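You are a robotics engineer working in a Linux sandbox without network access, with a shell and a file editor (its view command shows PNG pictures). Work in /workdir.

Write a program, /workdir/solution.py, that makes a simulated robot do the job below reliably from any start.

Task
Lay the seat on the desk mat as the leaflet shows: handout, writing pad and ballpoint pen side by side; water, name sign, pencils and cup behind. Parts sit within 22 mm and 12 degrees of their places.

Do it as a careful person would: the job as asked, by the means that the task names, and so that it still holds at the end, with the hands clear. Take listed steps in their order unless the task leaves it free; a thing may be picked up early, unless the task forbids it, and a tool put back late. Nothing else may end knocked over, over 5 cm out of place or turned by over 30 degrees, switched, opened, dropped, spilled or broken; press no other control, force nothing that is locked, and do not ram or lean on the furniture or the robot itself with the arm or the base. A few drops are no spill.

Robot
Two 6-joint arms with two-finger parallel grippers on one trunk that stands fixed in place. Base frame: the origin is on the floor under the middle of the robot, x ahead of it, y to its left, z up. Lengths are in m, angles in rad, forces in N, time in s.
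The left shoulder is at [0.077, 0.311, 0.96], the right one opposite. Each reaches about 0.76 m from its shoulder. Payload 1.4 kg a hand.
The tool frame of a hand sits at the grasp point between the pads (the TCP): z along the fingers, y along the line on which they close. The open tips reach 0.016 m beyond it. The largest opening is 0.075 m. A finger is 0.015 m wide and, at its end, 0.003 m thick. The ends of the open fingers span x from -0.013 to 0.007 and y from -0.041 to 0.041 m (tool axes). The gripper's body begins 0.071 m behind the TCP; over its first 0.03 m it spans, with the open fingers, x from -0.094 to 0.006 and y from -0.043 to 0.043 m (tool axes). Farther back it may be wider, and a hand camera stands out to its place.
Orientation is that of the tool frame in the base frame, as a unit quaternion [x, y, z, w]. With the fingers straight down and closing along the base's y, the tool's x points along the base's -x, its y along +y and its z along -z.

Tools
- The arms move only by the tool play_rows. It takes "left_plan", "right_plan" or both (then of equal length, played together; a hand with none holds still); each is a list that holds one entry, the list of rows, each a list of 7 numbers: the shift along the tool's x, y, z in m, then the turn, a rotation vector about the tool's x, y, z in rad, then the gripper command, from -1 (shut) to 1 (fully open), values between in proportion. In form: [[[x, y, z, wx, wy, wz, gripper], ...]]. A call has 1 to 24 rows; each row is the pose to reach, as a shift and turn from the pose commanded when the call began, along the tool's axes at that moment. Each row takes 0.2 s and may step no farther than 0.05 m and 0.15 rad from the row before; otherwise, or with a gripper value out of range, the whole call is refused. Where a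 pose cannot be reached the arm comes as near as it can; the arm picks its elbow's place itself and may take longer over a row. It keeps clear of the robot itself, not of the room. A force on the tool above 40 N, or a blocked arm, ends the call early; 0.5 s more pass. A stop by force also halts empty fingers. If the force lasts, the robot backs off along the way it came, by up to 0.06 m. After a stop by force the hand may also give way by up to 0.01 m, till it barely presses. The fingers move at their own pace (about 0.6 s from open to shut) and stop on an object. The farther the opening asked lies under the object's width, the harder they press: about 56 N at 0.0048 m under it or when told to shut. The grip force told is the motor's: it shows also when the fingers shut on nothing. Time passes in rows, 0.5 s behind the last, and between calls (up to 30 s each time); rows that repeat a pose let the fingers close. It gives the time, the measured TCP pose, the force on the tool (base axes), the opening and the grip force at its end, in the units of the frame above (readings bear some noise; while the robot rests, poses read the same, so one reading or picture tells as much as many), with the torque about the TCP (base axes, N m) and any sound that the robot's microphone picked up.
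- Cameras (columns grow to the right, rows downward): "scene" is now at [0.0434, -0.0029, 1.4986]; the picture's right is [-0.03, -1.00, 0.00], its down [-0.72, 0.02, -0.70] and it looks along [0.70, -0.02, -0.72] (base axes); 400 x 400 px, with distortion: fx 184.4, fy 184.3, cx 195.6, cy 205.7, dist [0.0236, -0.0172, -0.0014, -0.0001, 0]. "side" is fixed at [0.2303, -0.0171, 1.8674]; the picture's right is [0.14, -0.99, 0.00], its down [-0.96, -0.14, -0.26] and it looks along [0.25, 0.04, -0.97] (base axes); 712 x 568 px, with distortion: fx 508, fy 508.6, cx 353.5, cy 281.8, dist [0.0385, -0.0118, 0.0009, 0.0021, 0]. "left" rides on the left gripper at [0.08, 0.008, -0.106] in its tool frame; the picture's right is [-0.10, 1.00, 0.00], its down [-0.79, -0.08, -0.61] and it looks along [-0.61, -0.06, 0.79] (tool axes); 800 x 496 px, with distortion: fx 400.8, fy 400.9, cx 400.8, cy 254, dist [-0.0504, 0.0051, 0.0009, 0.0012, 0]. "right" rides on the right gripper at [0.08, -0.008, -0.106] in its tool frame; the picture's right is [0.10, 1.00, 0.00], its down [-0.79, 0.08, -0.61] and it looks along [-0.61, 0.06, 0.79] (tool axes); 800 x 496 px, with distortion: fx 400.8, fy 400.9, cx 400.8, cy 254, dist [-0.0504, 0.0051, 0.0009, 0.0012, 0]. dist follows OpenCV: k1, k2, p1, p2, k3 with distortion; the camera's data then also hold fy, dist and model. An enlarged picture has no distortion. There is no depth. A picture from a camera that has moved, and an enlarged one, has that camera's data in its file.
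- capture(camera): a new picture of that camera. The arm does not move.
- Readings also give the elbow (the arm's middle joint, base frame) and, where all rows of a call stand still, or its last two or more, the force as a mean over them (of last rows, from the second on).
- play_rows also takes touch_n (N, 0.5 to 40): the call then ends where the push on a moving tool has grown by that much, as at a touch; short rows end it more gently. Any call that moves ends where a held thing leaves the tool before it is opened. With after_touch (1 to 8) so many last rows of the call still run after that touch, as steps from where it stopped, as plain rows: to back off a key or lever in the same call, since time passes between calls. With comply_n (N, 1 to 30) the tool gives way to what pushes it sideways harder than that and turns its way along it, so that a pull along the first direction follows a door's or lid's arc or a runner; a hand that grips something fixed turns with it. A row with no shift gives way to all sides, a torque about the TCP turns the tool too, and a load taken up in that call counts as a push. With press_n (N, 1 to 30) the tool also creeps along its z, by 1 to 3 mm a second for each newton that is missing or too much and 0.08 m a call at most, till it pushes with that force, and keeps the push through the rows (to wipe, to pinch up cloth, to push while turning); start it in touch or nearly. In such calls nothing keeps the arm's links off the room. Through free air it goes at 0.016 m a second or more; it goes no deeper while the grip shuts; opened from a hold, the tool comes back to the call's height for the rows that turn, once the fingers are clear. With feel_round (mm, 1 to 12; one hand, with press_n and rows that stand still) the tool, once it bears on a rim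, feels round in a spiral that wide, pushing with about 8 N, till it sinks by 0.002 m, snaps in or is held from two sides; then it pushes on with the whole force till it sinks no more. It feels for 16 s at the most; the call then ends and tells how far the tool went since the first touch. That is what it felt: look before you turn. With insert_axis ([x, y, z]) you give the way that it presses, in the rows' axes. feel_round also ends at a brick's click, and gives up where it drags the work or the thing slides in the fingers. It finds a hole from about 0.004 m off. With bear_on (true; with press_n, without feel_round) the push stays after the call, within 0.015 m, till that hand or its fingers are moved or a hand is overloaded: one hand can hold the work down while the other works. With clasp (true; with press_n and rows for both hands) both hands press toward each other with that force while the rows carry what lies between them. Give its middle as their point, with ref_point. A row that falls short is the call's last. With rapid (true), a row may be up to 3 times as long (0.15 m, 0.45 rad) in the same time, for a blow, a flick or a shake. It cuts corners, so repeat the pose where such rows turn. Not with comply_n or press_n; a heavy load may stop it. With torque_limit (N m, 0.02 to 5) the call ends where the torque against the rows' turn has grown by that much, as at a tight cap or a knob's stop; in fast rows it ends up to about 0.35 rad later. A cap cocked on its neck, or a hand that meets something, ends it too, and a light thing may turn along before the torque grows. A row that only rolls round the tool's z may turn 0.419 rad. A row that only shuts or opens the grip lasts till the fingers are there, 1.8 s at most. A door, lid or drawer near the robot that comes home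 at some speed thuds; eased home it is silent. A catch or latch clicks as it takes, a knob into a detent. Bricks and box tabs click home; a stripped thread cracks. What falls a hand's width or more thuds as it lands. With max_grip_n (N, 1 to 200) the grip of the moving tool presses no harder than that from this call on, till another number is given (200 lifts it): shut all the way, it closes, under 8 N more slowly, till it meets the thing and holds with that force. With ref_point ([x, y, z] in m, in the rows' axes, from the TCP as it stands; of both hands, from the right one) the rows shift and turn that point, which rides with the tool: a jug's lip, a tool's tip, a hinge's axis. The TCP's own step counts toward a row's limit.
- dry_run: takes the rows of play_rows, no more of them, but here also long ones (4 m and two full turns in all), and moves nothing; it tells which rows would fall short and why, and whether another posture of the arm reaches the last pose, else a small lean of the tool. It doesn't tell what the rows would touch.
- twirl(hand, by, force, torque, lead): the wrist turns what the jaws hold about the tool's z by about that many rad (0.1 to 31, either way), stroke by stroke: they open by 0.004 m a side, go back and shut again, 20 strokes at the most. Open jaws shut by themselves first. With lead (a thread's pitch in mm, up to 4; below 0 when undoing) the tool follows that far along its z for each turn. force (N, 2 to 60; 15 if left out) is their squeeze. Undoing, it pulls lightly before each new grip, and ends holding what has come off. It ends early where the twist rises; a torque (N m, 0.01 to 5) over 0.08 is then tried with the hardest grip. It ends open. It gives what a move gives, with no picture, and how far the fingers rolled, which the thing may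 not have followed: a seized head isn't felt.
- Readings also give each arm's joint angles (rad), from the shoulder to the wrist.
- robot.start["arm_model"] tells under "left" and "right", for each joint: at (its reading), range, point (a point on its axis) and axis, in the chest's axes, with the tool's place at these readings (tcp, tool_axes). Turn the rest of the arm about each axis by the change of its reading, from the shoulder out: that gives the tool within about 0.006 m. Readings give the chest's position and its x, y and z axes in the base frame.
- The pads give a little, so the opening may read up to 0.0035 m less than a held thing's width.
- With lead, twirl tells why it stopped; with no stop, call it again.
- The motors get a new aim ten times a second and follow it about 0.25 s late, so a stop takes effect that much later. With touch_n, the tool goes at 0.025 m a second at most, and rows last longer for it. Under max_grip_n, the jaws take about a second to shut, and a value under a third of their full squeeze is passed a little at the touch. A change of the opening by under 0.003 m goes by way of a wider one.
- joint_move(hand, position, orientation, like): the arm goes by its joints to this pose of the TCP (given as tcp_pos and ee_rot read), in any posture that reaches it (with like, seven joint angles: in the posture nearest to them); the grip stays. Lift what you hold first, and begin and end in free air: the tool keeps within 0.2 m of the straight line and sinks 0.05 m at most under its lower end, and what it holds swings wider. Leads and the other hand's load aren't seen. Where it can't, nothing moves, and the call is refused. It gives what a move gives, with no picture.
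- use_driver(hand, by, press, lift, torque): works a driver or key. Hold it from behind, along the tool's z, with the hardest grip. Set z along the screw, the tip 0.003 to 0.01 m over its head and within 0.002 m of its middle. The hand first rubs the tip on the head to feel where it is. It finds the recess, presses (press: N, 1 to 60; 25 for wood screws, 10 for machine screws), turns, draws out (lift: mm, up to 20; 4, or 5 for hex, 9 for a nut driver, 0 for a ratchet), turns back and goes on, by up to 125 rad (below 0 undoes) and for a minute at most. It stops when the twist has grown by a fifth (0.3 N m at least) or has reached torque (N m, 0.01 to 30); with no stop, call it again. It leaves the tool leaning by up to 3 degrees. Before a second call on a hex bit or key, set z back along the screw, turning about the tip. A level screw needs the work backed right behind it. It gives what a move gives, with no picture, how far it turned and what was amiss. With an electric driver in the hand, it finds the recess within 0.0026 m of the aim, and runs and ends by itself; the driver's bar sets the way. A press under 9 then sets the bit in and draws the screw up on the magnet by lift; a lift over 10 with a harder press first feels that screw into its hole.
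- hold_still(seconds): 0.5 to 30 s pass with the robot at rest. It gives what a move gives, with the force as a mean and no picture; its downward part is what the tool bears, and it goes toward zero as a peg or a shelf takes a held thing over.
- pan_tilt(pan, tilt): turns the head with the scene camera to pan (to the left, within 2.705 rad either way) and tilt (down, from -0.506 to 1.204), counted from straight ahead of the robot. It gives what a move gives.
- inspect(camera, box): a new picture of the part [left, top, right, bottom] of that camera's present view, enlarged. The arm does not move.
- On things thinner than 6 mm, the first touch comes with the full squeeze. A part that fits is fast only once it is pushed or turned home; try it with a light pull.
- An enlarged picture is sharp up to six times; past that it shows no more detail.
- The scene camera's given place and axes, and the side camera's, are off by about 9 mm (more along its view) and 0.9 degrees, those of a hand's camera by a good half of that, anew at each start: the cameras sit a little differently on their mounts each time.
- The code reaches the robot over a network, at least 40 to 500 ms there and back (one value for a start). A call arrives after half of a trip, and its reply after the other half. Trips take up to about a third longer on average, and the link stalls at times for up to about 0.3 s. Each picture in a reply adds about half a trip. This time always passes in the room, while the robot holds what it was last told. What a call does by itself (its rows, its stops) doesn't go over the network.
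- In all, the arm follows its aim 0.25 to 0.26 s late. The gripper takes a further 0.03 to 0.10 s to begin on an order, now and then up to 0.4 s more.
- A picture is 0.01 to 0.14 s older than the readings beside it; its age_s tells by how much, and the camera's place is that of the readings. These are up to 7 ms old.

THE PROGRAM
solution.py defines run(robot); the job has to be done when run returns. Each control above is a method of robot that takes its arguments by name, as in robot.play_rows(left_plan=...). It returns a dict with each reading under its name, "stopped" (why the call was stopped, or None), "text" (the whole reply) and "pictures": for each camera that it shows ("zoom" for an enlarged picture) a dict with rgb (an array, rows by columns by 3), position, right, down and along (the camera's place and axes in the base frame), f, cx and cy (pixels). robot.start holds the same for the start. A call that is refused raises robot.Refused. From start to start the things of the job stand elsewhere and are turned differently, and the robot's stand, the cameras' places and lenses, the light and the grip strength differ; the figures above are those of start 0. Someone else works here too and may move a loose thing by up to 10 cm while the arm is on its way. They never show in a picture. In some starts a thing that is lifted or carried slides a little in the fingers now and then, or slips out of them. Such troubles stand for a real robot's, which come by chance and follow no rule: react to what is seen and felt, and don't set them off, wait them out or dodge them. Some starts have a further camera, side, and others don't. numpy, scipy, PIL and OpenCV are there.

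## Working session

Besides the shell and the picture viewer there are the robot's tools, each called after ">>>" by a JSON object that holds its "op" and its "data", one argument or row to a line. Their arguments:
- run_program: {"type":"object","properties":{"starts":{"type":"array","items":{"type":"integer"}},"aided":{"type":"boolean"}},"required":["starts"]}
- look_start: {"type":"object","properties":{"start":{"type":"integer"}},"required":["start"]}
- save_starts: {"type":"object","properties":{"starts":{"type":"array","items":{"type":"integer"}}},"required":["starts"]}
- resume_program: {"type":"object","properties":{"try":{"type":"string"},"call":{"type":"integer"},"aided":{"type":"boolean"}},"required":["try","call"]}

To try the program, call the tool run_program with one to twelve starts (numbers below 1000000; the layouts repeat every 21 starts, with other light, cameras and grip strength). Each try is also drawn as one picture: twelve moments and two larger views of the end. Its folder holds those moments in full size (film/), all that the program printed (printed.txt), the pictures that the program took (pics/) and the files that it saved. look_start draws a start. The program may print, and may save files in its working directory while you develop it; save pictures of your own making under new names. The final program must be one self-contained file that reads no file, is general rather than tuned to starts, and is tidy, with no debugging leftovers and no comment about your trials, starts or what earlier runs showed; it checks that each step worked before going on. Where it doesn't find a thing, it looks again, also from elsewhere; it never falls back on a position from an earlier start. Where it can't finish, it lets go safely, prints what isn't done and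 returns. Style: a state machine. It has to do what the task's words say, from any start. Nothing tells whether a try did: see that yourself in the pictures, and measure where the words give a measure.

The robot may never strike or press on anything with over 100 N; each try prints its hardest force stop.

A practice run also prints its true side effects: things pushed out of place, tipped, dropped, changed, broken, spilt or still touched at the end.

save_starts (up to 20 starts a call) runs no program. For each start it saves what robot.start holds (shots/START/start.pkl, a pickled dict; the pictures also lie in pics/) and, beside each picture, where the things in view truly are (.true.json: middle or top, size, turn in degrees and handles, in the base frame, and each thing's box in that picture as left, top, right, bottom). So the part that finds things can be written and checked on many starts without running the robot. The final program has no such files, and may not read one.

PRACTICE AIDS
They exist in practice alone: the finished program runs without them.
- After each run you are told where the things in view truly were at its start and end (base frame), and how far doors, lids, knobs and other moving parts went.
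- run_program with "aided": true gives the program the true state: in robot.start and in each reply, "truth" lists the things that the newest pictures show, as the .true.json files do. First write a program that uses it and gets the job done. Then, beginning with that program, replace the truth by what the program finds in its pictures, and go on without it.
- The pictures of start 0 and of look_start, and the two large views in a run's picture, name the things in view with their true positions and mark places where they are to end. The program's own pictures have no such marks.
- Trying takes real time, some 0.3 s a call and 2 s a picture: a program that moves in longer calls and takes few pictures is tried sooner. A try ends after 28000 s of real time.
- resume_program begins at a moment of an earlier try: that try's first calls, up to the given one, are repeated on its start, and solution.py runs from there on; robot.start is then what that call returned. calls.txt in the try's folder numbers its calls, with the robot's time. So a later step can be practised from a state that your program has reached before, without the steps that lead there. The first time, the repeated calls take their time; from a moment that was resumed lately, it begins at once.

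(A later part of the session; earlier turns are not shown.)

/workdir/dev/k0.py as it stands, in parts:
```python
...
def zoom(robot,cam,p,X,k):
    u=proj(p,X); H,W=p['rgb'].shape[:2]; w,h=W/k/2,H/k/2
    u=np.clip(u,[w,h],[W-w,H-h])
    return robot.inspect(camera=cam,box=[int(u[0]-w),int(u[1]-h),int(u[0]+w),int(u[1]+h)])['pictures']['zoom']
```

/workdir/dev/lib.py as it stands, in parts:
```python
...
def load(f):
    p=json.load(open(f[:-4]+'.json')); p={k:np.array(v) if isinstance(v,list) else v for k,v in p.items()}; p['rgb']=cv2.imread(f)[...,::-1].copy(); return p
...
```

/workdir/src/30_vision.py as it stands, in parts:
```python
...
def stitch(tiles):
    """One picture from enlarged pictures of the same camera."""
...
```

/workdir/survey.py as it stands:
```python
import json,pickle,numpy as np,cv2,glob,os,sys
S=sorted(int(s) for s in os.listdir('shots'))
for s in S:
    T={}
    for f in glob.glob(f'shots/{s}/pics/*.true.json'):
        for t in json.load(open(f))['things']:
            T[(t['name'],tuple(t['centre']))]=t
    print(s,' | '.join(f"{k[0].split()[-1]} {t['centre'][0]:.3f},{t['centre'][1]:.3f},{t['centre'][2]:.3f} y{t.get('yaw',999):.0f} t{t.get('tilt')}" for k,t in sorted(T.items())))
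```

View /workdir/start0/pics/000_scene.png

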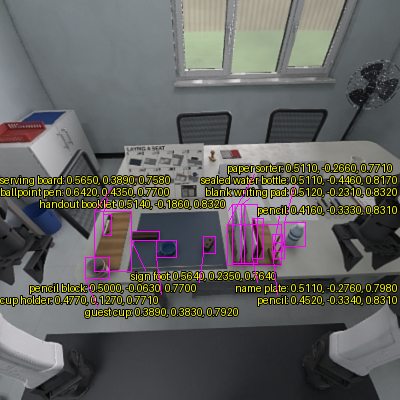

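```bash
cd /workdir && cat solution.py; cat dev/t8.py dev/t2.py; ls pics runs/007_start4 runs/007_start4/pics | head -80; cat shots/0/pics/000_scene.true.json | head -c 3000
```

```text
import cv2,numpy as np,time,pickle
from scipy.spatial.transform import Rotation as Rot
SIDE={'left':1,'right':-1}
def Rx(a): c,s=np.cos(a),np.sin(a); return np.array([[1,0,0],[0,c,-s],[0,s,c]])
def Ry(a): c,s=np.cos(a),np.sin(a); return np.array([[c,0,s],[0,1,0],[-s,0,c]])
def Rz(a): c,s=np.cos(a),np.sin(a); return np.array([[c,-s,0],[s,c,0],[0,0,1]])
def pose(p,R=np.eye(3)):
    T=np.eye(4); T[:3,:3]=R; T[:3,3]=p; return T
inv=np.linalg.inv
L0,L1,L2,L3,L4,L5,BEND=.02,.264,.2522,.0739,.1664,.0440,.2401
def fk(h,q):
    s=-SIDE[h]; A=Rz(s*q[0]); p=np.array([.06,.3*SIDE[h],.96])+A@[L0,0,0]
    p=p+A@Ry(q[1])@[0,0,L1]+A@Ry(q[1]+q[2]-BEND)@[0,0,L2]
    R=A@Ry(q[1]+q[2]+q[3]); p=p+R@[0,0,L3]
    R=R@Rx(s*(q[4]-np.pi/2))@Rz(s*q[5])
    return pose(p+R@[L5,0,L4],R)
LO=np.array([-2.583,-1.536,.035,-1.536,.035,-2.059]);HI=np.array([3.019,2.059,3.054,1.536,3.107,2.059])
def ik(h,T):
    s=-SIDE[h]; R=T[:3,:3]; w=T[:3,3]-R@[L5,0,L4]-[.06,.3*SIDE[h],.96]
    psi=np.arctan2(w[1],w[0]); M=Rz(-psi)@R
    a=-np.arcsin(M[1,2]); P=np.arctan2(M[0,2],M[2,2])%(2*np.pi); b=np.arctan2(M[1,0],M[1,1])
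    r=np.hypot(w[0],w[1])-L0-L3*np.sin(P); z=w[2]-L3*np.cos(P)
    c=(r*r+z*z-L1*L1-L2*L2)/(2*L1*L2)
    if abs(c)>1: return None
    e=np.arccos(c); q1=np.arctan2(r,z)-np.arctan2(L2*np.sin(e),L1+L2*np.cos(e))
    q=np.array([s*psi,q1,e+BEND,P-q1-e-BEND,s*a+np.pi/2,s*b])
    return q if np.all(q>LO) and np.all(q<HI) else None
def tool(head,tilt,roll=0):
    return Rz(np.radians(head))@Ry(np.pi-np.radians(tilt))@Rz(np.radians(roll))
def meas(r,h): return pose(r[h+'_tcp_pos'],Rot.from_quat(r[h+'_ee_rot']).as_matrix())
def joints(r,h): return np.delete(np.array(r[h+'_joint angles']),2)
def proj(p,X):
    d=np.array(X)-p['position']; z=d@p['along']
    return np.stack([p['cx']+p['f']*(d@p['right'])/z,p['cy']+p['f']*(d@p['down'])/z],-1)
class Arm:
    def __init__(s,robot,h):
        s.robot,s.h=robot,h; s.r=robot.start; s.cmd=meas(s.r,h); s.g=1
    def sync(s):
        T=meas(s.r,s.h); s.r=s.robot.joint_move(hand=s.h,position=T[:3,3].tolist(),orientation=Rot.from_matrix(T[:3,:3]).as_quat().tolist()); s.cmd=T
    def rows(s,Ts,**kw):
        for i in range(0,len(Ts),24):
            rows=[]
            for T in Ts[i:i+24]:
                D=inv(s.cmd)@T; rows.append([*map(float,D[:3,3]),*map(float,Rot.from_matrix(D[:3,:3]).as_rotvec()),s.g])
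            s.r=s.robot.play_rows(**{s.h+'_plan':[rows]},**kw); s.cmd=T
            for k,v in s.r.items():
                if 'reach' in k or (k=='stopped' and v): print('!!',k,v)
        return s.r
    def line(s,T,step=.03,**kw):
        D=inv(s.cmd)@T; v=Rot.from_matrix(D[:3,:3]).as_rotvec()
        n=int(max(np.linalg.norm(D[:3,3])/step,np.linalg.norm(v)/.12))+1
        return s.rows([s.cmd@pose(D[:3,3]*t,Rot.from_rotvec(v*t).as_matrix()) for t in np.arange(1,n+1)/n],**kw)
    def go(s,T):
        a,b=ik(s.h,s.cmd),ik(s.h,T)
        if b is None: print('no ik'); return None
        for n in range(1,200):
            Ts=[fk(s.h,a+(b-a)*t) for t in np.arange(n+1)/n]
            D=[inv(x)@y for x,y in zip(Ts,Ts[1:])]
            if all(np.linalg.norm(d[:3,3])<.045 and Rot.from_matrix(d[:3,:3]).magnitude()<.14 for d in D): break
        return s.rows(Ts[1:])
    @property
    def T(s): return meas(s.r,s.h)
    @property
    def q(s): return joints(s.r,s.h)
def zoom(robot,cam,p,X,k):
    u=proj(p,X); H,W=p['rgb'].shape[:2]; w,h=W/k/2,H/k/2
    u=np.clip(u,[w,h],[W-w,H-h])
    return robot.inspect(camera=cam,box=[int(u[0]-w),int(u[1]-h),int(u[0]+w),int(u[1]+h)])['pictures']['zoom']
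def run(robot):
    rng=np.random.default_rng(int(robot.start['pictures']['left']['f']*10))
    L=Arm(robot,'left'); R=Arm(robot,'right'); L.sync(); R.sync()
    home={h:fk(h,[-1.25,-.1,1.75,1.2,1.571,0]) for h in SIDE}
    for A in (L,R): A.go(home[A.h])
    robot.pan_tilt(pan=0,tilt=1.05)
    r=robot.capture(camera='scene'); p=r['pictures']['scene']
    out=dict(scene=p,truth=r['truth'],tiles=[],views=[],fingers=[])
    for y in (-66,0):
        for x in range(-165,165,66):
            r=robot.inspect(camera='scene',box=[int(p['cx'])+x+10,int(p['cy'])+y,int(p['cx'])+x+77,int(p['cy'])+y+67])
            out['tiles'].append(r['pictures']['zoom']); out['truth']+=r['truth']
    out['truth']=robot.start['truth']; b=[t for t in out['truth'] if t['name']=='paper sorter'][0]['centre']
    c=np.array([round((b[0]+.052)/.05)*.05+.005,round((b[1]+.315)/.05)*.05+.025,.753]); out['mat']=c
    for A in (L,R):
        for g in (1,-1):
            A.g=g; A.rows([A.cmd]*3)
            out['fingers'].append(dict(h=A.h,T=A.T,gap=A.r[A.h+'_finger_gap'],pic=robot.capture(camera=A.h)['pictures'][A.h]))
        n=0
        while n<NV:
            eye=c+[rng.uniform(-.35,.05),rng.uniform(-.35,.35),rng.uniform(.25,.42)]
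            at=c+[rng.uniform(-.05,.05),rng.uniform(-.05,.05),0]; d=at-eye
            head=np.degrees(np.arctan2(d[1],d[0])); tilt=np.degrees(np.arctan2(np.hypot(d[0],d[1]),-d[2]))-38+10
            M=Rot.from_rotvec(d/np.linalg.norm(d)*rng.uniform(-.8,.8)).as_matrix()@tool(head,tilt)
            T=pose(eye-M@[.08,0,-.106],M); q=ik(A.h,T)
            if q is None or np.min(np.minimum(q-LO,HI-q))<.12 or q[2]<.45 or q[1]<-.7 or q[0]>1.0 or q[0]<-1.2 or T[2,3]<.96: continue
            q0=ik(A.h,A.cmd)
            if min(fk(A.h,q0+(q-q0)*t)[2,3] for t in np.linspace(0,1,10))<.955: continue
            A.go(T); n+=1
            r0=A.r
            A.r=robot.hold_still(seconds=.5)
            out['views'].append(dict(h=A.h,T=A.T,q=A.q,qc=q,q0=q0,qe=joints(r0,A.h),F=A.r[A.h+'_contact_force'],pic=robot.capture(camera=A.h)['pictures'][A.h]))
        A.go(home[A.h])
    pickle.dump(out,open('e2.pkl','wb'))
NV=22
from t2 import *
NM={'serving board':'board','paper sorter':'sorter','sign foot':'foot','name plate':'plate','pencil block':'block','first pencil':'pencil','second pencil':'pencil2','cup holder':'holder'}
def report(W,v,s):
    Tr,m=truth(s); out=''
    for t in W.things:
        n=NM.get(t.name,t.name)
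        if t.pose is None: out+=f'{n} MISSING | '; continue
        e=min([t.middle-(np.array(Tr[k]['centre'])-m) for k in Tr if k.rstrip('2')==n.rstrip('2')],key=norm); f=W.fit(t,[v],t.pose,t.berth)
        out+=f'{n}{"*" if t.berth else ""} {f.edges:.2f}/{f.colour:.2f}/{f.seen:.1f} {norm(e[:2])*1e3:.1f} | '.replace('0.','.')
    print(out)
if __name__=='__main__':
  for d,s in (('004_start0',0),('007_start4',4),('007_start112',112),('007_start1010',1010),('006_start16',16),('006_start1009',1009)):
    Tr,m=truth(s); Z=[load(f) for f in sorted(glob.glob(f'runs/{d}/pics/*zoom.png'))]; Z=[z for z in Z if z['rgb'].shape[0]==400]
    cam=pose(-m)@stated_camera(Z[0]); p=stitch(Z); v=View(p,cam,table_colour(p,cam)); f=locate_camera(v,[],3*DEG); f=locate_camera(v,[],0)
    W=World(); t=time.time(); miss=W.survey(v); t1=time.time(); W.survey(v); print(s,[x.name for x in miss],round(t1-t,1),round(time.time()-t1,1)); report(W,v,s)
from lib import *
def nominal(n,Tr,m):
    t=Tr[n]; y=t['yaw']*DEG
    sh={'pen':PEN,'foot':FOOT,'bottle':BOTTLE,'block':BLOCK,'pencil':PENCIL,'pencil2':PENCIL,'holder':HOLDER,'cup':CUP,'sorter':SORTER,'board':BOARD,'plate':PLATE,'pad':PAD,'handout':HANDOUT}[n]
    R=turn('z',y); c=np.array(t['centre'])-m
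    if n=='pen': R=turn('z',y-90*DEG)@turn('y',90*DEG)
    if n in('sorter','board'): R=turn('z',y+90*DEG); c[2]=sh.middle[2]
    if n in('pad','handout'): R=turn('z',Tr['plate']['yaw']*DEG)@turn('x',-90*DEG)
    if n=='bottle' and t['tilt']>45: R=turn('z',y+90*DEG)@turn('y',90*DEG)
    return sh,pose(c)@R@pose(-sh.middle)
if __name__=='__main__':
  for d,s in (('004_start0',0),('007_start4',4),('007_start112',112),('007_start1010',1010),('006_start16',16),('006_start1009',1009)):
    Tr,m=truth(s); Z=[load(f) for f in sorted(glob.glob(f'runs/{d}/pics/*zoom.png'))]; Z=[z for z in Z if z['rgb'].shape[0]==400]
    cam=pose(-m)@stated_camera(Z[0]); p=stitch(Z); v=View(p,cam,table_colour(p,cam)); f=locate_camera(v,[],3*DEG); f=locate_camera(v,[],0)
    print(s,round(f.edges,2),to_twist(inv(cam)@v.camera)*1e3,np.sqrt(np.diag(np.linalg.inv(f.information)))*1e3)
    o=Outline(MAT,np.eye(4),v,[]); off,c=o.nearest_edges(.001); print('  res',np.percentile(off[o.rim],[10,25,50,75,90]))
    out=''
    for n in ('pen','board','cup','foot','block','holder','sorter','pad','bottle'):
        sh,T=nominal(n,Tr,m); f=fit_shape(sh,T,[v],[],pose(carry(T,sh.middle)),[.012,.012,0,0,0,.05],[.01,.01,1e-5,1e-4,1e-4,.1])
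        out+=f'{n} {((carry(f.pose,sh.middle)-carry(T,sh.middle))*1e3)[:2].round(1)} '
    print('  ',out)
pics:
C.npy
a.png
b.png
m.png
plan.png

runs/007_start4:
calls.txt
e2.pkl
film
film.png
pics
printed.txt
solution.py

runs/007_start4/pics:
000_left.json
000_left.png
000_right.json
000_right.png
000_scene.json
000_scene.png
000_side.json
000_side.png
007_scene.json
007_scene.png
008_zoom.json
008_zoom.png
009_zoom.json
009_zoom.png
010_zoom.json
010_zoom.png
011_zoom.json
011_zoom.png
012_zoom.json
012_zoom.png
013_zoom.json
013_zoom.png
014_zoom.json
014_zoom.png
015_zoom.json
015_zoom.png
016_zoom.json
016_zoom.png
017_zoom.json
017_zoom.png
020_left.json
020_left.png
022_left.json
022_left.png
026_left.json
026_left.png
030_left.json
030_left.png
033_left.json
033_left.png
037_left.json
037_left.png
040_left.json
040_left.png
044_left.json
044_left.png
048_left.json
048_left.png
051_left.json
051_left.png
055_left.json
055_left.png
059_left.json
059_left.png
062_left.json
062_left.png
066_left.json
066_left.png
070_left.json
070_left.png
074_left.json
074_left.png
078_left.json
{"time_s": 0.0, "things": [{"name": "handout booklet", "centre": [0.514, -0.186, 0.832], "size": [0.148, 0.21, 0.004], "yaw": 94.0, "tilt": 90, "foot_top_z": [0.758, 0.906], "box": [232, 204, 244, 263]}, {"name": "blank writing pad", "centre": [0.512, -0.231, 0.832], "size": [0.148, 0.21, 0.006], "yaw": 97.0, "tilt": 90, "foot_top_z": [0.758, 0.906], "box": [241, 204, 257, 263]}, {"name": "ballpoint pen", "centre": [0.642, 0.435, 0.77], "size": [0.012, 0.014, 0.141], "yaw": 93.0, "tilt": 90, "foot_top_z": [0.761, 0.778], "box": [103, 214, 111, 235]}, {"name": "sign foot", "centre": [0.564, 0.235, 0.764], "size": [0.12, 0.036, 0.022], "yaw": 90.0, "tilt": 0, "foot_top_z": [0.753, 0.775], "box":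 [131, 231, 159, 240]}, {"name": "name plate", "centre": [0.511, -0.276, 0.798], "size": [0.16, 0.003, 0.08], "yaw": -2.0, "tilt": 0, "foot_top_z": [0.758, 0.838], "box": [252, 218, 263, 258]}, {"name": "sealed water bottle", "centre": [0.511, -0.446, 0.817], "size": [0.051, 0.051, 0.134], "yaw": 98.0, "tilt": 0, "foot_top_z": [0.75, 0.883], "box": [284, 222, 305, 246]}, {"name": "pencil block", "centre": [0.5, -0.063, 0.77], "size": [0.056, 0.03, 0.034], "yaw": -33.0, "tilt": 0, "foot_top_z": [0.753, 0.787], "box": [203, 236, 215, 253]}, {"name": "pencil", "centre": [0.416, -0.333, 0.831], "size": [0.007, 0.007, 0.146], "yaw": -92.0, "tilt": 0, "foot_top_z": [0.758, 0.904], "box": [274, 242, 284, 258]}, {"name": "pencil", "centre": [0.452, -0.334, 0.831], "size": [0.007, 0.007, 0.146], "yaw": -92.0, "tilt": 0, "foot_top_z": [0.758, 0.904], "box": [272, 234, 282, 251]}, {"name": "cup holder", "centre": [0.477, 0.127, 0.771], "size": [0.095, 0.066, 0.036], "yaw": 113.0, "tilt": 0, "foot_top_z": [0.753, 0.789], "box": [156, 240, 176, 257]}, {"name": "guest cup", "centre": [0.389, 0.383, 0.792], "size": [0.069, 0.067, 0.076], "yaw": -102.0, "tilt": 10, "foot_top_z": [0.747, 0.837], "box": [85, 257, 109, 278]}, {"name": "paper sorter", "centre": [0.511, -0.266, 0.771], "size": [0.2, 0.22, 0.043], "yaw": -92.0, "tilt": 0, "foot_top_z": [0.75, 0.793], "box": [227, 224, 281, 265]}, {"name": "serving board", "centre": [0.565, 0.389, 0.758], "size": [0.12, 0.33, 0.017], "yaw": -87.0, "tilt": 0, "foot_top_z": [0.75, 0.767], "box": [94, 211, 131, 271]}]}
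```

```bash
cd /workdir && rm dev/hv*.pkl && cat > dev/v4.py <<'E'
from lib import *
ims=[]
for d in ('007_start4','007_start1010'):
    Z=[load(f) for f in sorted(glob.glob(f'runs/{d}/pics/*zoom.png'))]; Z=[z for z in Z if z['rgb'].shape[0]==400]
    p=stitch(Z); im=np.nan_to_num(p['rgb']); ims.append(cv2.resize((np.clip(im/255,0,1)**.7*255).astype('u1')[...,::-1],(1500,600)))
cv2.imwrite('pics/a.png',np.vstack(ims))
E
python dev/v4.py; python survey.py | head -60; python dev/t8.py
```

```text
0 pen 0.642,0.435,0.770 y93 t90 | pad 0.512,-0.231,0.832 y97 t90 | holder 0.477,0.127,0.771 y113 t0 | cup 0.389,0.383,0.792 y-102 t10 | booklet 0.514,-0.186,0.832 y94 t90 | plate 0.511,-0.276,0.798 y-2 t0 | sorter 0.511,-0.266,0.771 y-92 t0 | pencil 0.416,-0.333,0.831 y-92 t0 | pencil 0.452,-0.334,0.831 y-92 t0 | block 0.500,-0.063,0.770 y-33 t0 | bottle 0.511,-0.446,0.817 y98 t0 | board 0.565,0.389,0.758 y-87 t0 | foot 0.564,0.235,0.764 y90 t0
1 pen 0.553,0.380,0.770 y92 t90 | pad 0.390,-0.291,0.832 y104 t90 | holder 0.502,0.164,0.771 y-86 t0 | cup 0.298,0.354,0.792 y169 t10 | booklet 0.386,-0.246,0.832 y102 t90 | plate 0.395,-0.336,0.798 y6 t0 | sorter 0.394,-0.326,0.771 y-84 t0 | pencil 0.309,-0.405,0.831 y-84 t0 | pencil 0.345,-0.401,0.831 y-84 t0 | block 0.457,-0.119,0.770 y-91 t0 | bottle 0.564,-0.115,0.820 y-5 t0 | board 0.475,0.337,0.758 y-88 t0 | foot 0.510,0.249,0.763 y-177 t5
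2 pen 0.636,0.334,0.770 y96 t90 | pad 0.496,-0.331,0.832 y93 t90 | holder 0.618,0.014,0.771 y114 t0 | cup 0.416,0.293,0.793 y130 t0 | booklet 0.501,-0.286,0.832 y90 t90 | plate 0.492,-0.376,0.798 y-6 t0 | sorter 0.493,-0.366,0.771 y-96 t0 | pencil 0.394,-0.425,0.831 y-96 t0 | pencil 0.429,-0.429,0.831 y-96 t0 | block 0.384,-0.164,0.769 y107 t6 | bottle 0.703,-0.262,0.818 y-118 t3 | board 0.561,0.285,0.758 y-84 t0 | foot 0.520,0.037,0.764 y95 t0
3 pen 0.582,0.380,0.770 y86 t90 | pad 0.463,-0.283,0.832 y100 t90 | holder 0.671,0.054,0.771 y-127 t5 | mat 0.505,0.025,0.751 y-90 t0 | cup 0.389,0.380,0.793 y-166 t0 | booklet 0.462,-0.238,0.832 y98 t90 | plate 0.464,-0.328,0.798 y1 t0 | sorter 0.464,-0.318,0.771 y-89 t0 | pencil 0.373,-0.390,0.831 y-89 t0 | pencil 0.409,-0.389,0.831 y-89 t0 | block 0.346,-0.146,0.770 y-157 t0 | bottle 0.663,-0.143,0.820 y-173 t0 | board 0.500,0.345,0.758 y-94 t0 | foot 0.486,0.034,0.764 y-77 t0
4 pen 0.491,0.269,0.770 y91 t90 | pad 0.337,-0.375,0.832 y96 t90 | holder 0.550,-0.009,0.771 y97 t0 | cup 0.328,0.233,0.793 y171 t0 | booklet 0.340,-0.328,0.832 y87 t93 | plate 0.335,-0.420,0.798 y-3 t0 | sorter 0.336,-0.410,0.771 y-93 t0 | pencil 0.240,-0.475,0.831 y-93 t0 | pencil 0.276,-0.477,0.831 y-93 t0 | block 0.341,-0.579,0.767 y25 t0 | bottle 0.506,-0.324,0.818 y-15 t4 | board 0.412,0.227,0.758 y-89 t0 | foot 0.457,0.325,0.761 y-11 t0
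5 pen 0.590,0.388,0.770 y91 t90 | pad 0.436,-0.307,0.832 y101 t90 | holder 0.642,0.201,0.771 y-28 t0 | cup 0.420,0.332,0.793 y-146 t0 | booklet 0.434,-0.262,0.832 y99 t90 | plate 0.437,-0.352,0.798 y2 t0 | sorter 0.437,-0.342,0.771 y-88 t0 | pencil 0.348,-0.415,0.831 y-88 t0 | pencil 0.384,-0.414,0.831 y-88 t0 | block 0.528,-0.158,0.770 y82 t0 | bottle 0.580,-0.331,0.818 y103 t4 | board 0.511,0.347,0.758 y-89 t0 | foot 0.478,-0.001,0.764 y-74 t0
6 pen 0.566,0.367,0.770 y90 t90 | pad 0.446,-0.307,0.832 y105 t90 | holder 0.532,0.046,0.771 y30 t0 | cup 0.384,0.328,0.793 y-105 t0 | booklet 0.441,-0.262,0.832 y103 t90 | plate 0.451,-0.352,0.798 y6 t0 | sorter 0.450,-0.342,0.771 y-84 t0 | pencil 0.366,-0.422,0.831 y-84 t0 | pencil 0.402,-0.418,0.831 y-84 t0 | block 0.598,-0.089,0.770 y-37 t0 | bottle 0.416,-0.164,0.820 y92 t0 | board 0.486,0.326,0.758 y-90 t0 | foot 0.424,0.035,0.764 y99 t0
7 pen 0.534,0.421,0.770 y90 t90 | pad 0.386,-0.231,0.832 y98 t90 | holder 0.487,0.150,0.771 y126 t0 | cup 0.313,0.398,0.793 y-86 t0 | booklet 0.387,-0.186,0.832 y99 t90 | plate 0.385,-0.276,0.798 y-1 t0 | sorter 0.385,-0.266,0.771 y-91 t0 | pencil 0.292,-0.335,0.831 y-91 t0 | pencil 0.328,-0.335,0.831 y-91 t0 | block 0.652,-0.146,0.767 y158 t0 | bottle 0.548,-0.461,0.776 y-151 t90 | board 0.455,0.380,0.758 y-90 t0 | foot 0.570,0.327,0.766 y81 t0
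8 pen 0.522,0.484,0.770 y90 t90 | pad 0.398,-0.177,0.832 y105 t90 | holder 0.428,0.256,0.771 y20 t0 | cup 0.308,0.462,0.793 y-43 t0 | booklet 0.397,-0.132,0.832 y151 t90 | plate 0.400,-0.222,0.798 y2 t0 | sorter 0.400,-0.212,0.771 y-88 t0 | pencil 0.310,-0.285,0.831 y-88 t0 | pencil 0.346,-0.284,0.831 y-88 t0 | block 0.383,-0.339,0.771 y86 t9 | bottle 0.370,-0.489,0.817 y64 t0 | board 0.442,0.443,0.758 y-90 t0 | foot 0.536,0.122,0.764 y55 t0
9 pen 0.654,0.281,0.770 y88 t90 | pad 0.489,-0.376,0.832 y93 t90 | holder 0.541,0.044,0.771 y-45 t0 | cup 0.449,0.247,0.793 y-92 t0 | booklet 0.494,-0.332,0.832 y91 t90 | plate 0.485,-0.421,0.798 y-6 t0 | sorter 0.486,-0.411,0.771 y-96 t0 | pencil 0.387,-0.472,0.831 y-96 t0 | pencil 0.423,-0.475,0.831 y-96 t0 | block 0.449,-0.244,0.770 y18 t0 | bottle 0.619,-0.245,0.820 y-107 t0 | board 0.574,0.243,0.758 y-92 t0 | foot 0.726,0.173,0.766 y61 t2
10 pen 0.623,0.439,0.770 y91 t90 | pad 0.482,-0.226,0.832 y98 t90 | holder 0.404,0.273,0.771 y83 t0 | cup 0.419,0.393,0.793 y-89 t0 | booklet 0.483,-0.181,0.832 y96 t90 | plate 0.482,-0.271,0.798 y-1 t0 | sorter 0.482,-0.261,0.771 y-91 t0 | pencil 0.389,-0.330,0.831 y-91 t0 | pencil 0.425,-0.330,0.831 y-91 t0 | block 0.433,-0.462,0.767 y66 t0 | bottle 0.742,-0.042,0.818 y55 t4 | board 0.544,0.396,0.758 y-89 t0 | foot 0.721,0.152,0.764 y94 t8
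11 pen 0.584,0.421,0.770 y90 t90 | pad 0.448,-0.230,0.832 y99 t90 | holder 0.539,0.091,0.771 y148 t0 | cup 0.456,0.403,0.793 y66 t0 | booklet 0.448,-0.185,0.832 y96 t90 | plate 0.448,-0.275,0.798 y0 t0 | sorter 0.448,-0.265,0.771 y-90 t0 | pencil 0.356,-0.335,0.831 y-90 t0 | pencil 0.392,-0.335,0.831 y-90 t0 | block 0.632,-0.122,0.770 y44 t0 | bottle 0.541,-0.460,0.817 y-68 t0 | board 0.505,0.380,0.758 y-90 t0 | foot 0.553,0.336,0.766 y-105 t0
12 pen 0.534,0.421,0.770 y90 t90 | pad 0.398,-0.230,0.832 y99 t90 | handout 0.685,-0.286,0.750 y999 tNone | handout 0.688,-0.293,0.751 y999 tNone | holder 0.296,0.246,0.771 y161 t0 | mat 0.455,0.075,0.751 y-90 t0 | cup 0.400,0.394,0.793 y139 t0 | booklet 0.398,-0.185,0.832 y96 t90 | plate 0.398,-0.275,0.798 y0 t0 | sorter 0.398,-0.265,0.771 y-90 t0 | pencil 0.306,-0.335,0.831 y-90 t0 | pencil 0.342,-0.335,0.831 y-90 t0 | block 0.387,-0.150,0.769 y-1 t6 | bottle 0.328,-0.430,0.817 y58 t0 | board 0.455,0.380,0.758 y-90 t0 | foot 0.582,0.274,0.765 y103 t1
13 pen 0.535,0.348,0.770 y98 t90 | pad 0.398,-0.330,0.832 y99 t90 | holder 0.599,0.092,0.771 y-65 t0 | cup 0.339,0.278,0.793 y-82 t0 | booklet 0.398,-0.285,0.832 y96 t90 | plate 0.398,-0.375,0.798 y0 t0 | sorter 0.398,-0.365,0.771 y-90 t0 | pencil 0.306,-0.435,0.831 y-90 t0 | pencil 0.342,-0.435,0.831 y-90 t0 | block 0.571,-0.230,0.770 y48 t0 | bottle 0.495,-0.507,0.817 y180 t0 | board 0.463,0.296,0.758 y-82 t0 | foot 0.430,0.071,0.764 y-106 t0
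14 pen 0.584,0.371,0.770 y90 t90 | pad 0.455,-0.286,0.832 y101 t90 | holder 0.427,0.222,0.771 y172 t0 | mat 0.505,0.025,0.751 y-90 t0 | cup 0.414,0.318,0.793 y-84 t0 | booklet 0.453,-0.241,0.832 y98 t90 | plate 0.457,-0.331,0.798 y2 t0 | sorter 0.456,-0.321,0.771 y-88 t0 | pencil 0.367,-0.394,0.831 y-88 t0 | pencil 0.403,-0.393,0.831 y-88 t0 | block 0.634,-0.199,0.769 y-76 t4 | bottle 0.501,-0.148,0.820 y-142 t0 | board 0.505,0.330,0.758 y-90 t0 | foot 0.636,0.284,0.766 y76 t0
15 pen 0.510,0.346,0.770 y89 t90 | pad 0.345,-0.352,0.832 y103 t90 | handout 0.635,-0.386,0.750 y999 tNone | handout 0.638,-0.393,0.751 y999 tNone | holder 0.445,0.236,0.772 y36 t6 | mat 0.405,-0.025,0.751 y-90 t0 | cup 0.305,0.308,0.793 y-91 t0 | booklet 0.341,-0.307,0.832 y103 t90 | plate 0.348,-0.397,0.798 y5 t0 | sorter 0.347,-0.387,0.771 y-85 t0 | pencil 0.262,-0.465,0.831 y-85 t0 | pencil 0.298,-0.462,0.831 y-85 t0 | block 0.248,-0.160,0.770 y9 t0 | bottle 0.444,-0.156,0.820 y-161 t0 | board 0.430,0.306,0.758 y-91 t0 | foot 0.297,0.129,0.764 y59 t0
16 pen 0.550,0.346,0.770 y87 t90 | pad 0.391,-0.347,0.832 y98 t90 | handout 0.685,-0.386,0.750 y999 tNone | handout 0.688,-0.393,0.751 y999 tNone | holder 0.617,0.159,0.772 y-147 t5 | mat 0.455,-0.025,0.751 y-90 t0 | cup 0.354,0.302,0.793 y-146 t0 | booklet 0.391,-0.302,0.832 y96 t90 | plate 0.390,-0.392,0.798 y-1 t0 | sorter 0.390,-0.382,0.771 y-91 t0 | pencil 0.298,-0.451,0.831 y-91 t0 | pencil 0.334,-0.452,0.831 y-91 t0 | block 0.399,-0.565,0.767 y-36 t0 | bottle 0.579,-0.115,0.820 y-82 t0 | board 0.469,0.309,0.758 y-93 t0 | foot 0.482,0.123,0.764 y39 t0
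17 pen 0.578,0.376,0.770 y93 t90 | pad 0.448,-0.280,0.832 y99 t90 | holder 0.654,0.174,0.771 y-121 t0 | cup 0.363,0.335,0.793 y-46 t0 | booklet 0.448,-0.235,0.832 y96 t90 | plate 0.448,-0.325,0.798 y0 t0 | sorter 0.448,-0.315,0.771 y-90 t0 | pencil 0.356,-0.385,0.831 y-90 t0 | pencil 0.392,-0.385,0.831 y-90 t0 | block 0.621,-0.356,0.770 y-63 t0 | bottle 0.540,-0.195,0.819 y109 t6 | board 0.501,0.331,0.758 y-87 t0 | foot 0.497,0.168,0.764 y-155 t0
18 pen 0.602,0.387,0.770 y90 t90 | pad 0.455,-0.303,0.832 y91 t90 | holder 0.492,0.157,0.771 y78 t0 | cup 0.398,0.344,0.793 y-90 t0 | booklet 0.461,-0.259,0.832 y89 t90 | plate 0.449,-0.348,0.798 y-8 t0 | sorter 0.451,-0.338,0.771 y-98 t0 | pencil 0.350,-0.395,0.831 y-98 t0 | pencil 0.386,-0.400,0.831 y-98 t0 | block 0.541,-0.164,0.770 y-169 t0 | bottle 0.594,-0.093,0.820 y-121 t0 | board 0.523,0.345,0.758 y-90 t0 | foot 0.611,0.181,0.764 y-159 t0
19 pen 0.522,0.351,0.770 y98 t90 | pad 0.398,-0.330,0.832 y99 t90 | handout 0.685,-0.386,0.750 y999 tNone | handout 0.688,-0.393,0.751 y999 tNone | holder 0.514,0.180,0.771 y97 t0 | mat 0.455,-0.025,0.751 y-90 t0 | cup 0.364,0.301,0.793 y-17 t0 | booklet 0.398,-0.285,0.832 y96 t90 | plate 0.398,-0.375,0.798 y0 t0 | sorter 0.398,-0.365,0.771 y-90 t0 | pencil 0.306,-0.435,0.831 y-90 t0 | pencil 0.342,-0.435,0.831 y-90 t0 | block 0.613,-0.214,0.770 y156 t0 | bottle 0.470,-0.517,0.817 y-163 t0 | board 0.449,0.299,0.758 y-82 t0 | foot 0.371,0.086,0.764 y-19 t0
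0 [] 6.8 3.3
board 1.00/.94/.8 .9 | sorter .88/.90/.9 .8 | handout* .92/.91/.8 .6 | pad* .80/.76/.8 .3 | pen* .91/.89/1.0 1.4 | foot .93/.89/1.0 .3 | plate* .96/.87/.6 .8 | bottle .75/.88/1.0 .5 | block .98/.89/1.0 .4 | pencil* .94/.92/.7 1.4 | pencil2* .90/.89/.7 .3 | holder .84/.94/1.0 1.2 | cup .81/.64/1.0 2.1 | 
4 [] 6.0 1.2
board 1.00/.95/.9 .5 | sorter .82/.83/.9 .6 | handout* .95/.84/.7 .3 | pad* .85/.87/.6 .7 | pen* .82/.86/1.0 1.4 | foot .94/.89/1.0 .6 | plate* .82/.53/.5 .8 | bottle .75/.89/1.0 1.5 | block .81/.72/1.0 .6 | pencil* .96/.84/.7 2.1 | pencil2* .86/.81/.7 2.0 | holder .73/.90/1.0 1.2 | cup .95/.79/.9 2.1 | 
112 [] 5.8 0.7
board .99/.94/.8 .5 | sorter .82/.90/.9 1.0 | handout* .97/.88/.7 .5 | pad* .80/.71/.7 .4 | pen* .85/.89/1.0 1.5 | foot .98/.80/1.0 .4 | plate* .94/.86/.6 .7 | bottle .84/.87/1.0 1.1 | block .95/.91/1.0 .6 | pencil* .99/.91/.7 .8 | pencil2* .99/.87/.7 1.3 | holder .87/.93/1.0 1.1 | cup .82/.75/1.0 .2 | 
1010 [] 7.3 0.7
board .97/.93/.9 .5 | sorter .84/.82/.9 .4 | handout* .92/.89/.8 .5 | pad* .83/.72/.6 .5 | pen* .92/.87/1.0 .7 | foot .98/.89/1.0 .2 | plate* .92/.79/.5 4.8 | bottle .80/.88/.9 2.0 | block .73/.83/1.0 .8 | pencil* .99/.88/.7 1.6 | pencil2* 1.00/.89/.7 1.7 | holder .85/.93/1.0 1.0 | cup .88/.82/.9 2.8 | 
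16 [] 7.0 0.8
board .99/.94/1.0 .4 | sorter .85/.87/.9 1.0 | handout* .95/.85/.7 .9 | pad* .83/.84/.6 .9 | pen* .86/.86/1.0 1.4 | foot .96/.91/1.0 .4 | plate* 1.00/.79/.5 .8 | bottle .91/.89/1.0 .4 | block .84/.86/.9 .2 | pencil* 1.00/.92/.7 2.0 | pencil2* .97/.92/.7 1.5 | holder .73/.92/1.0 1.4 | cup .88/.76/1.0 .5 | 
1009 [] 7.8 1.4
board .94/.94/.9 .4 | sorter .84/.86/.9 .5 | handout* .92/.86/.7 .8 | pad* .85/.82/.6 .6 | pen* .83/.88/1.0 1.4 | foot .93/.90/1.0 .8 | plate* .92/.77/.5 3.1 | bottle .76/.88/1.0 .4 | block .91/.86/1.0 .7 | pencil* .98/.91/.7 .9 | pencil2* .94/.91/.7 1.2 | holder .84/.91/1.0 1.4 | cup .79/.79/1.0 2.2 | 
```

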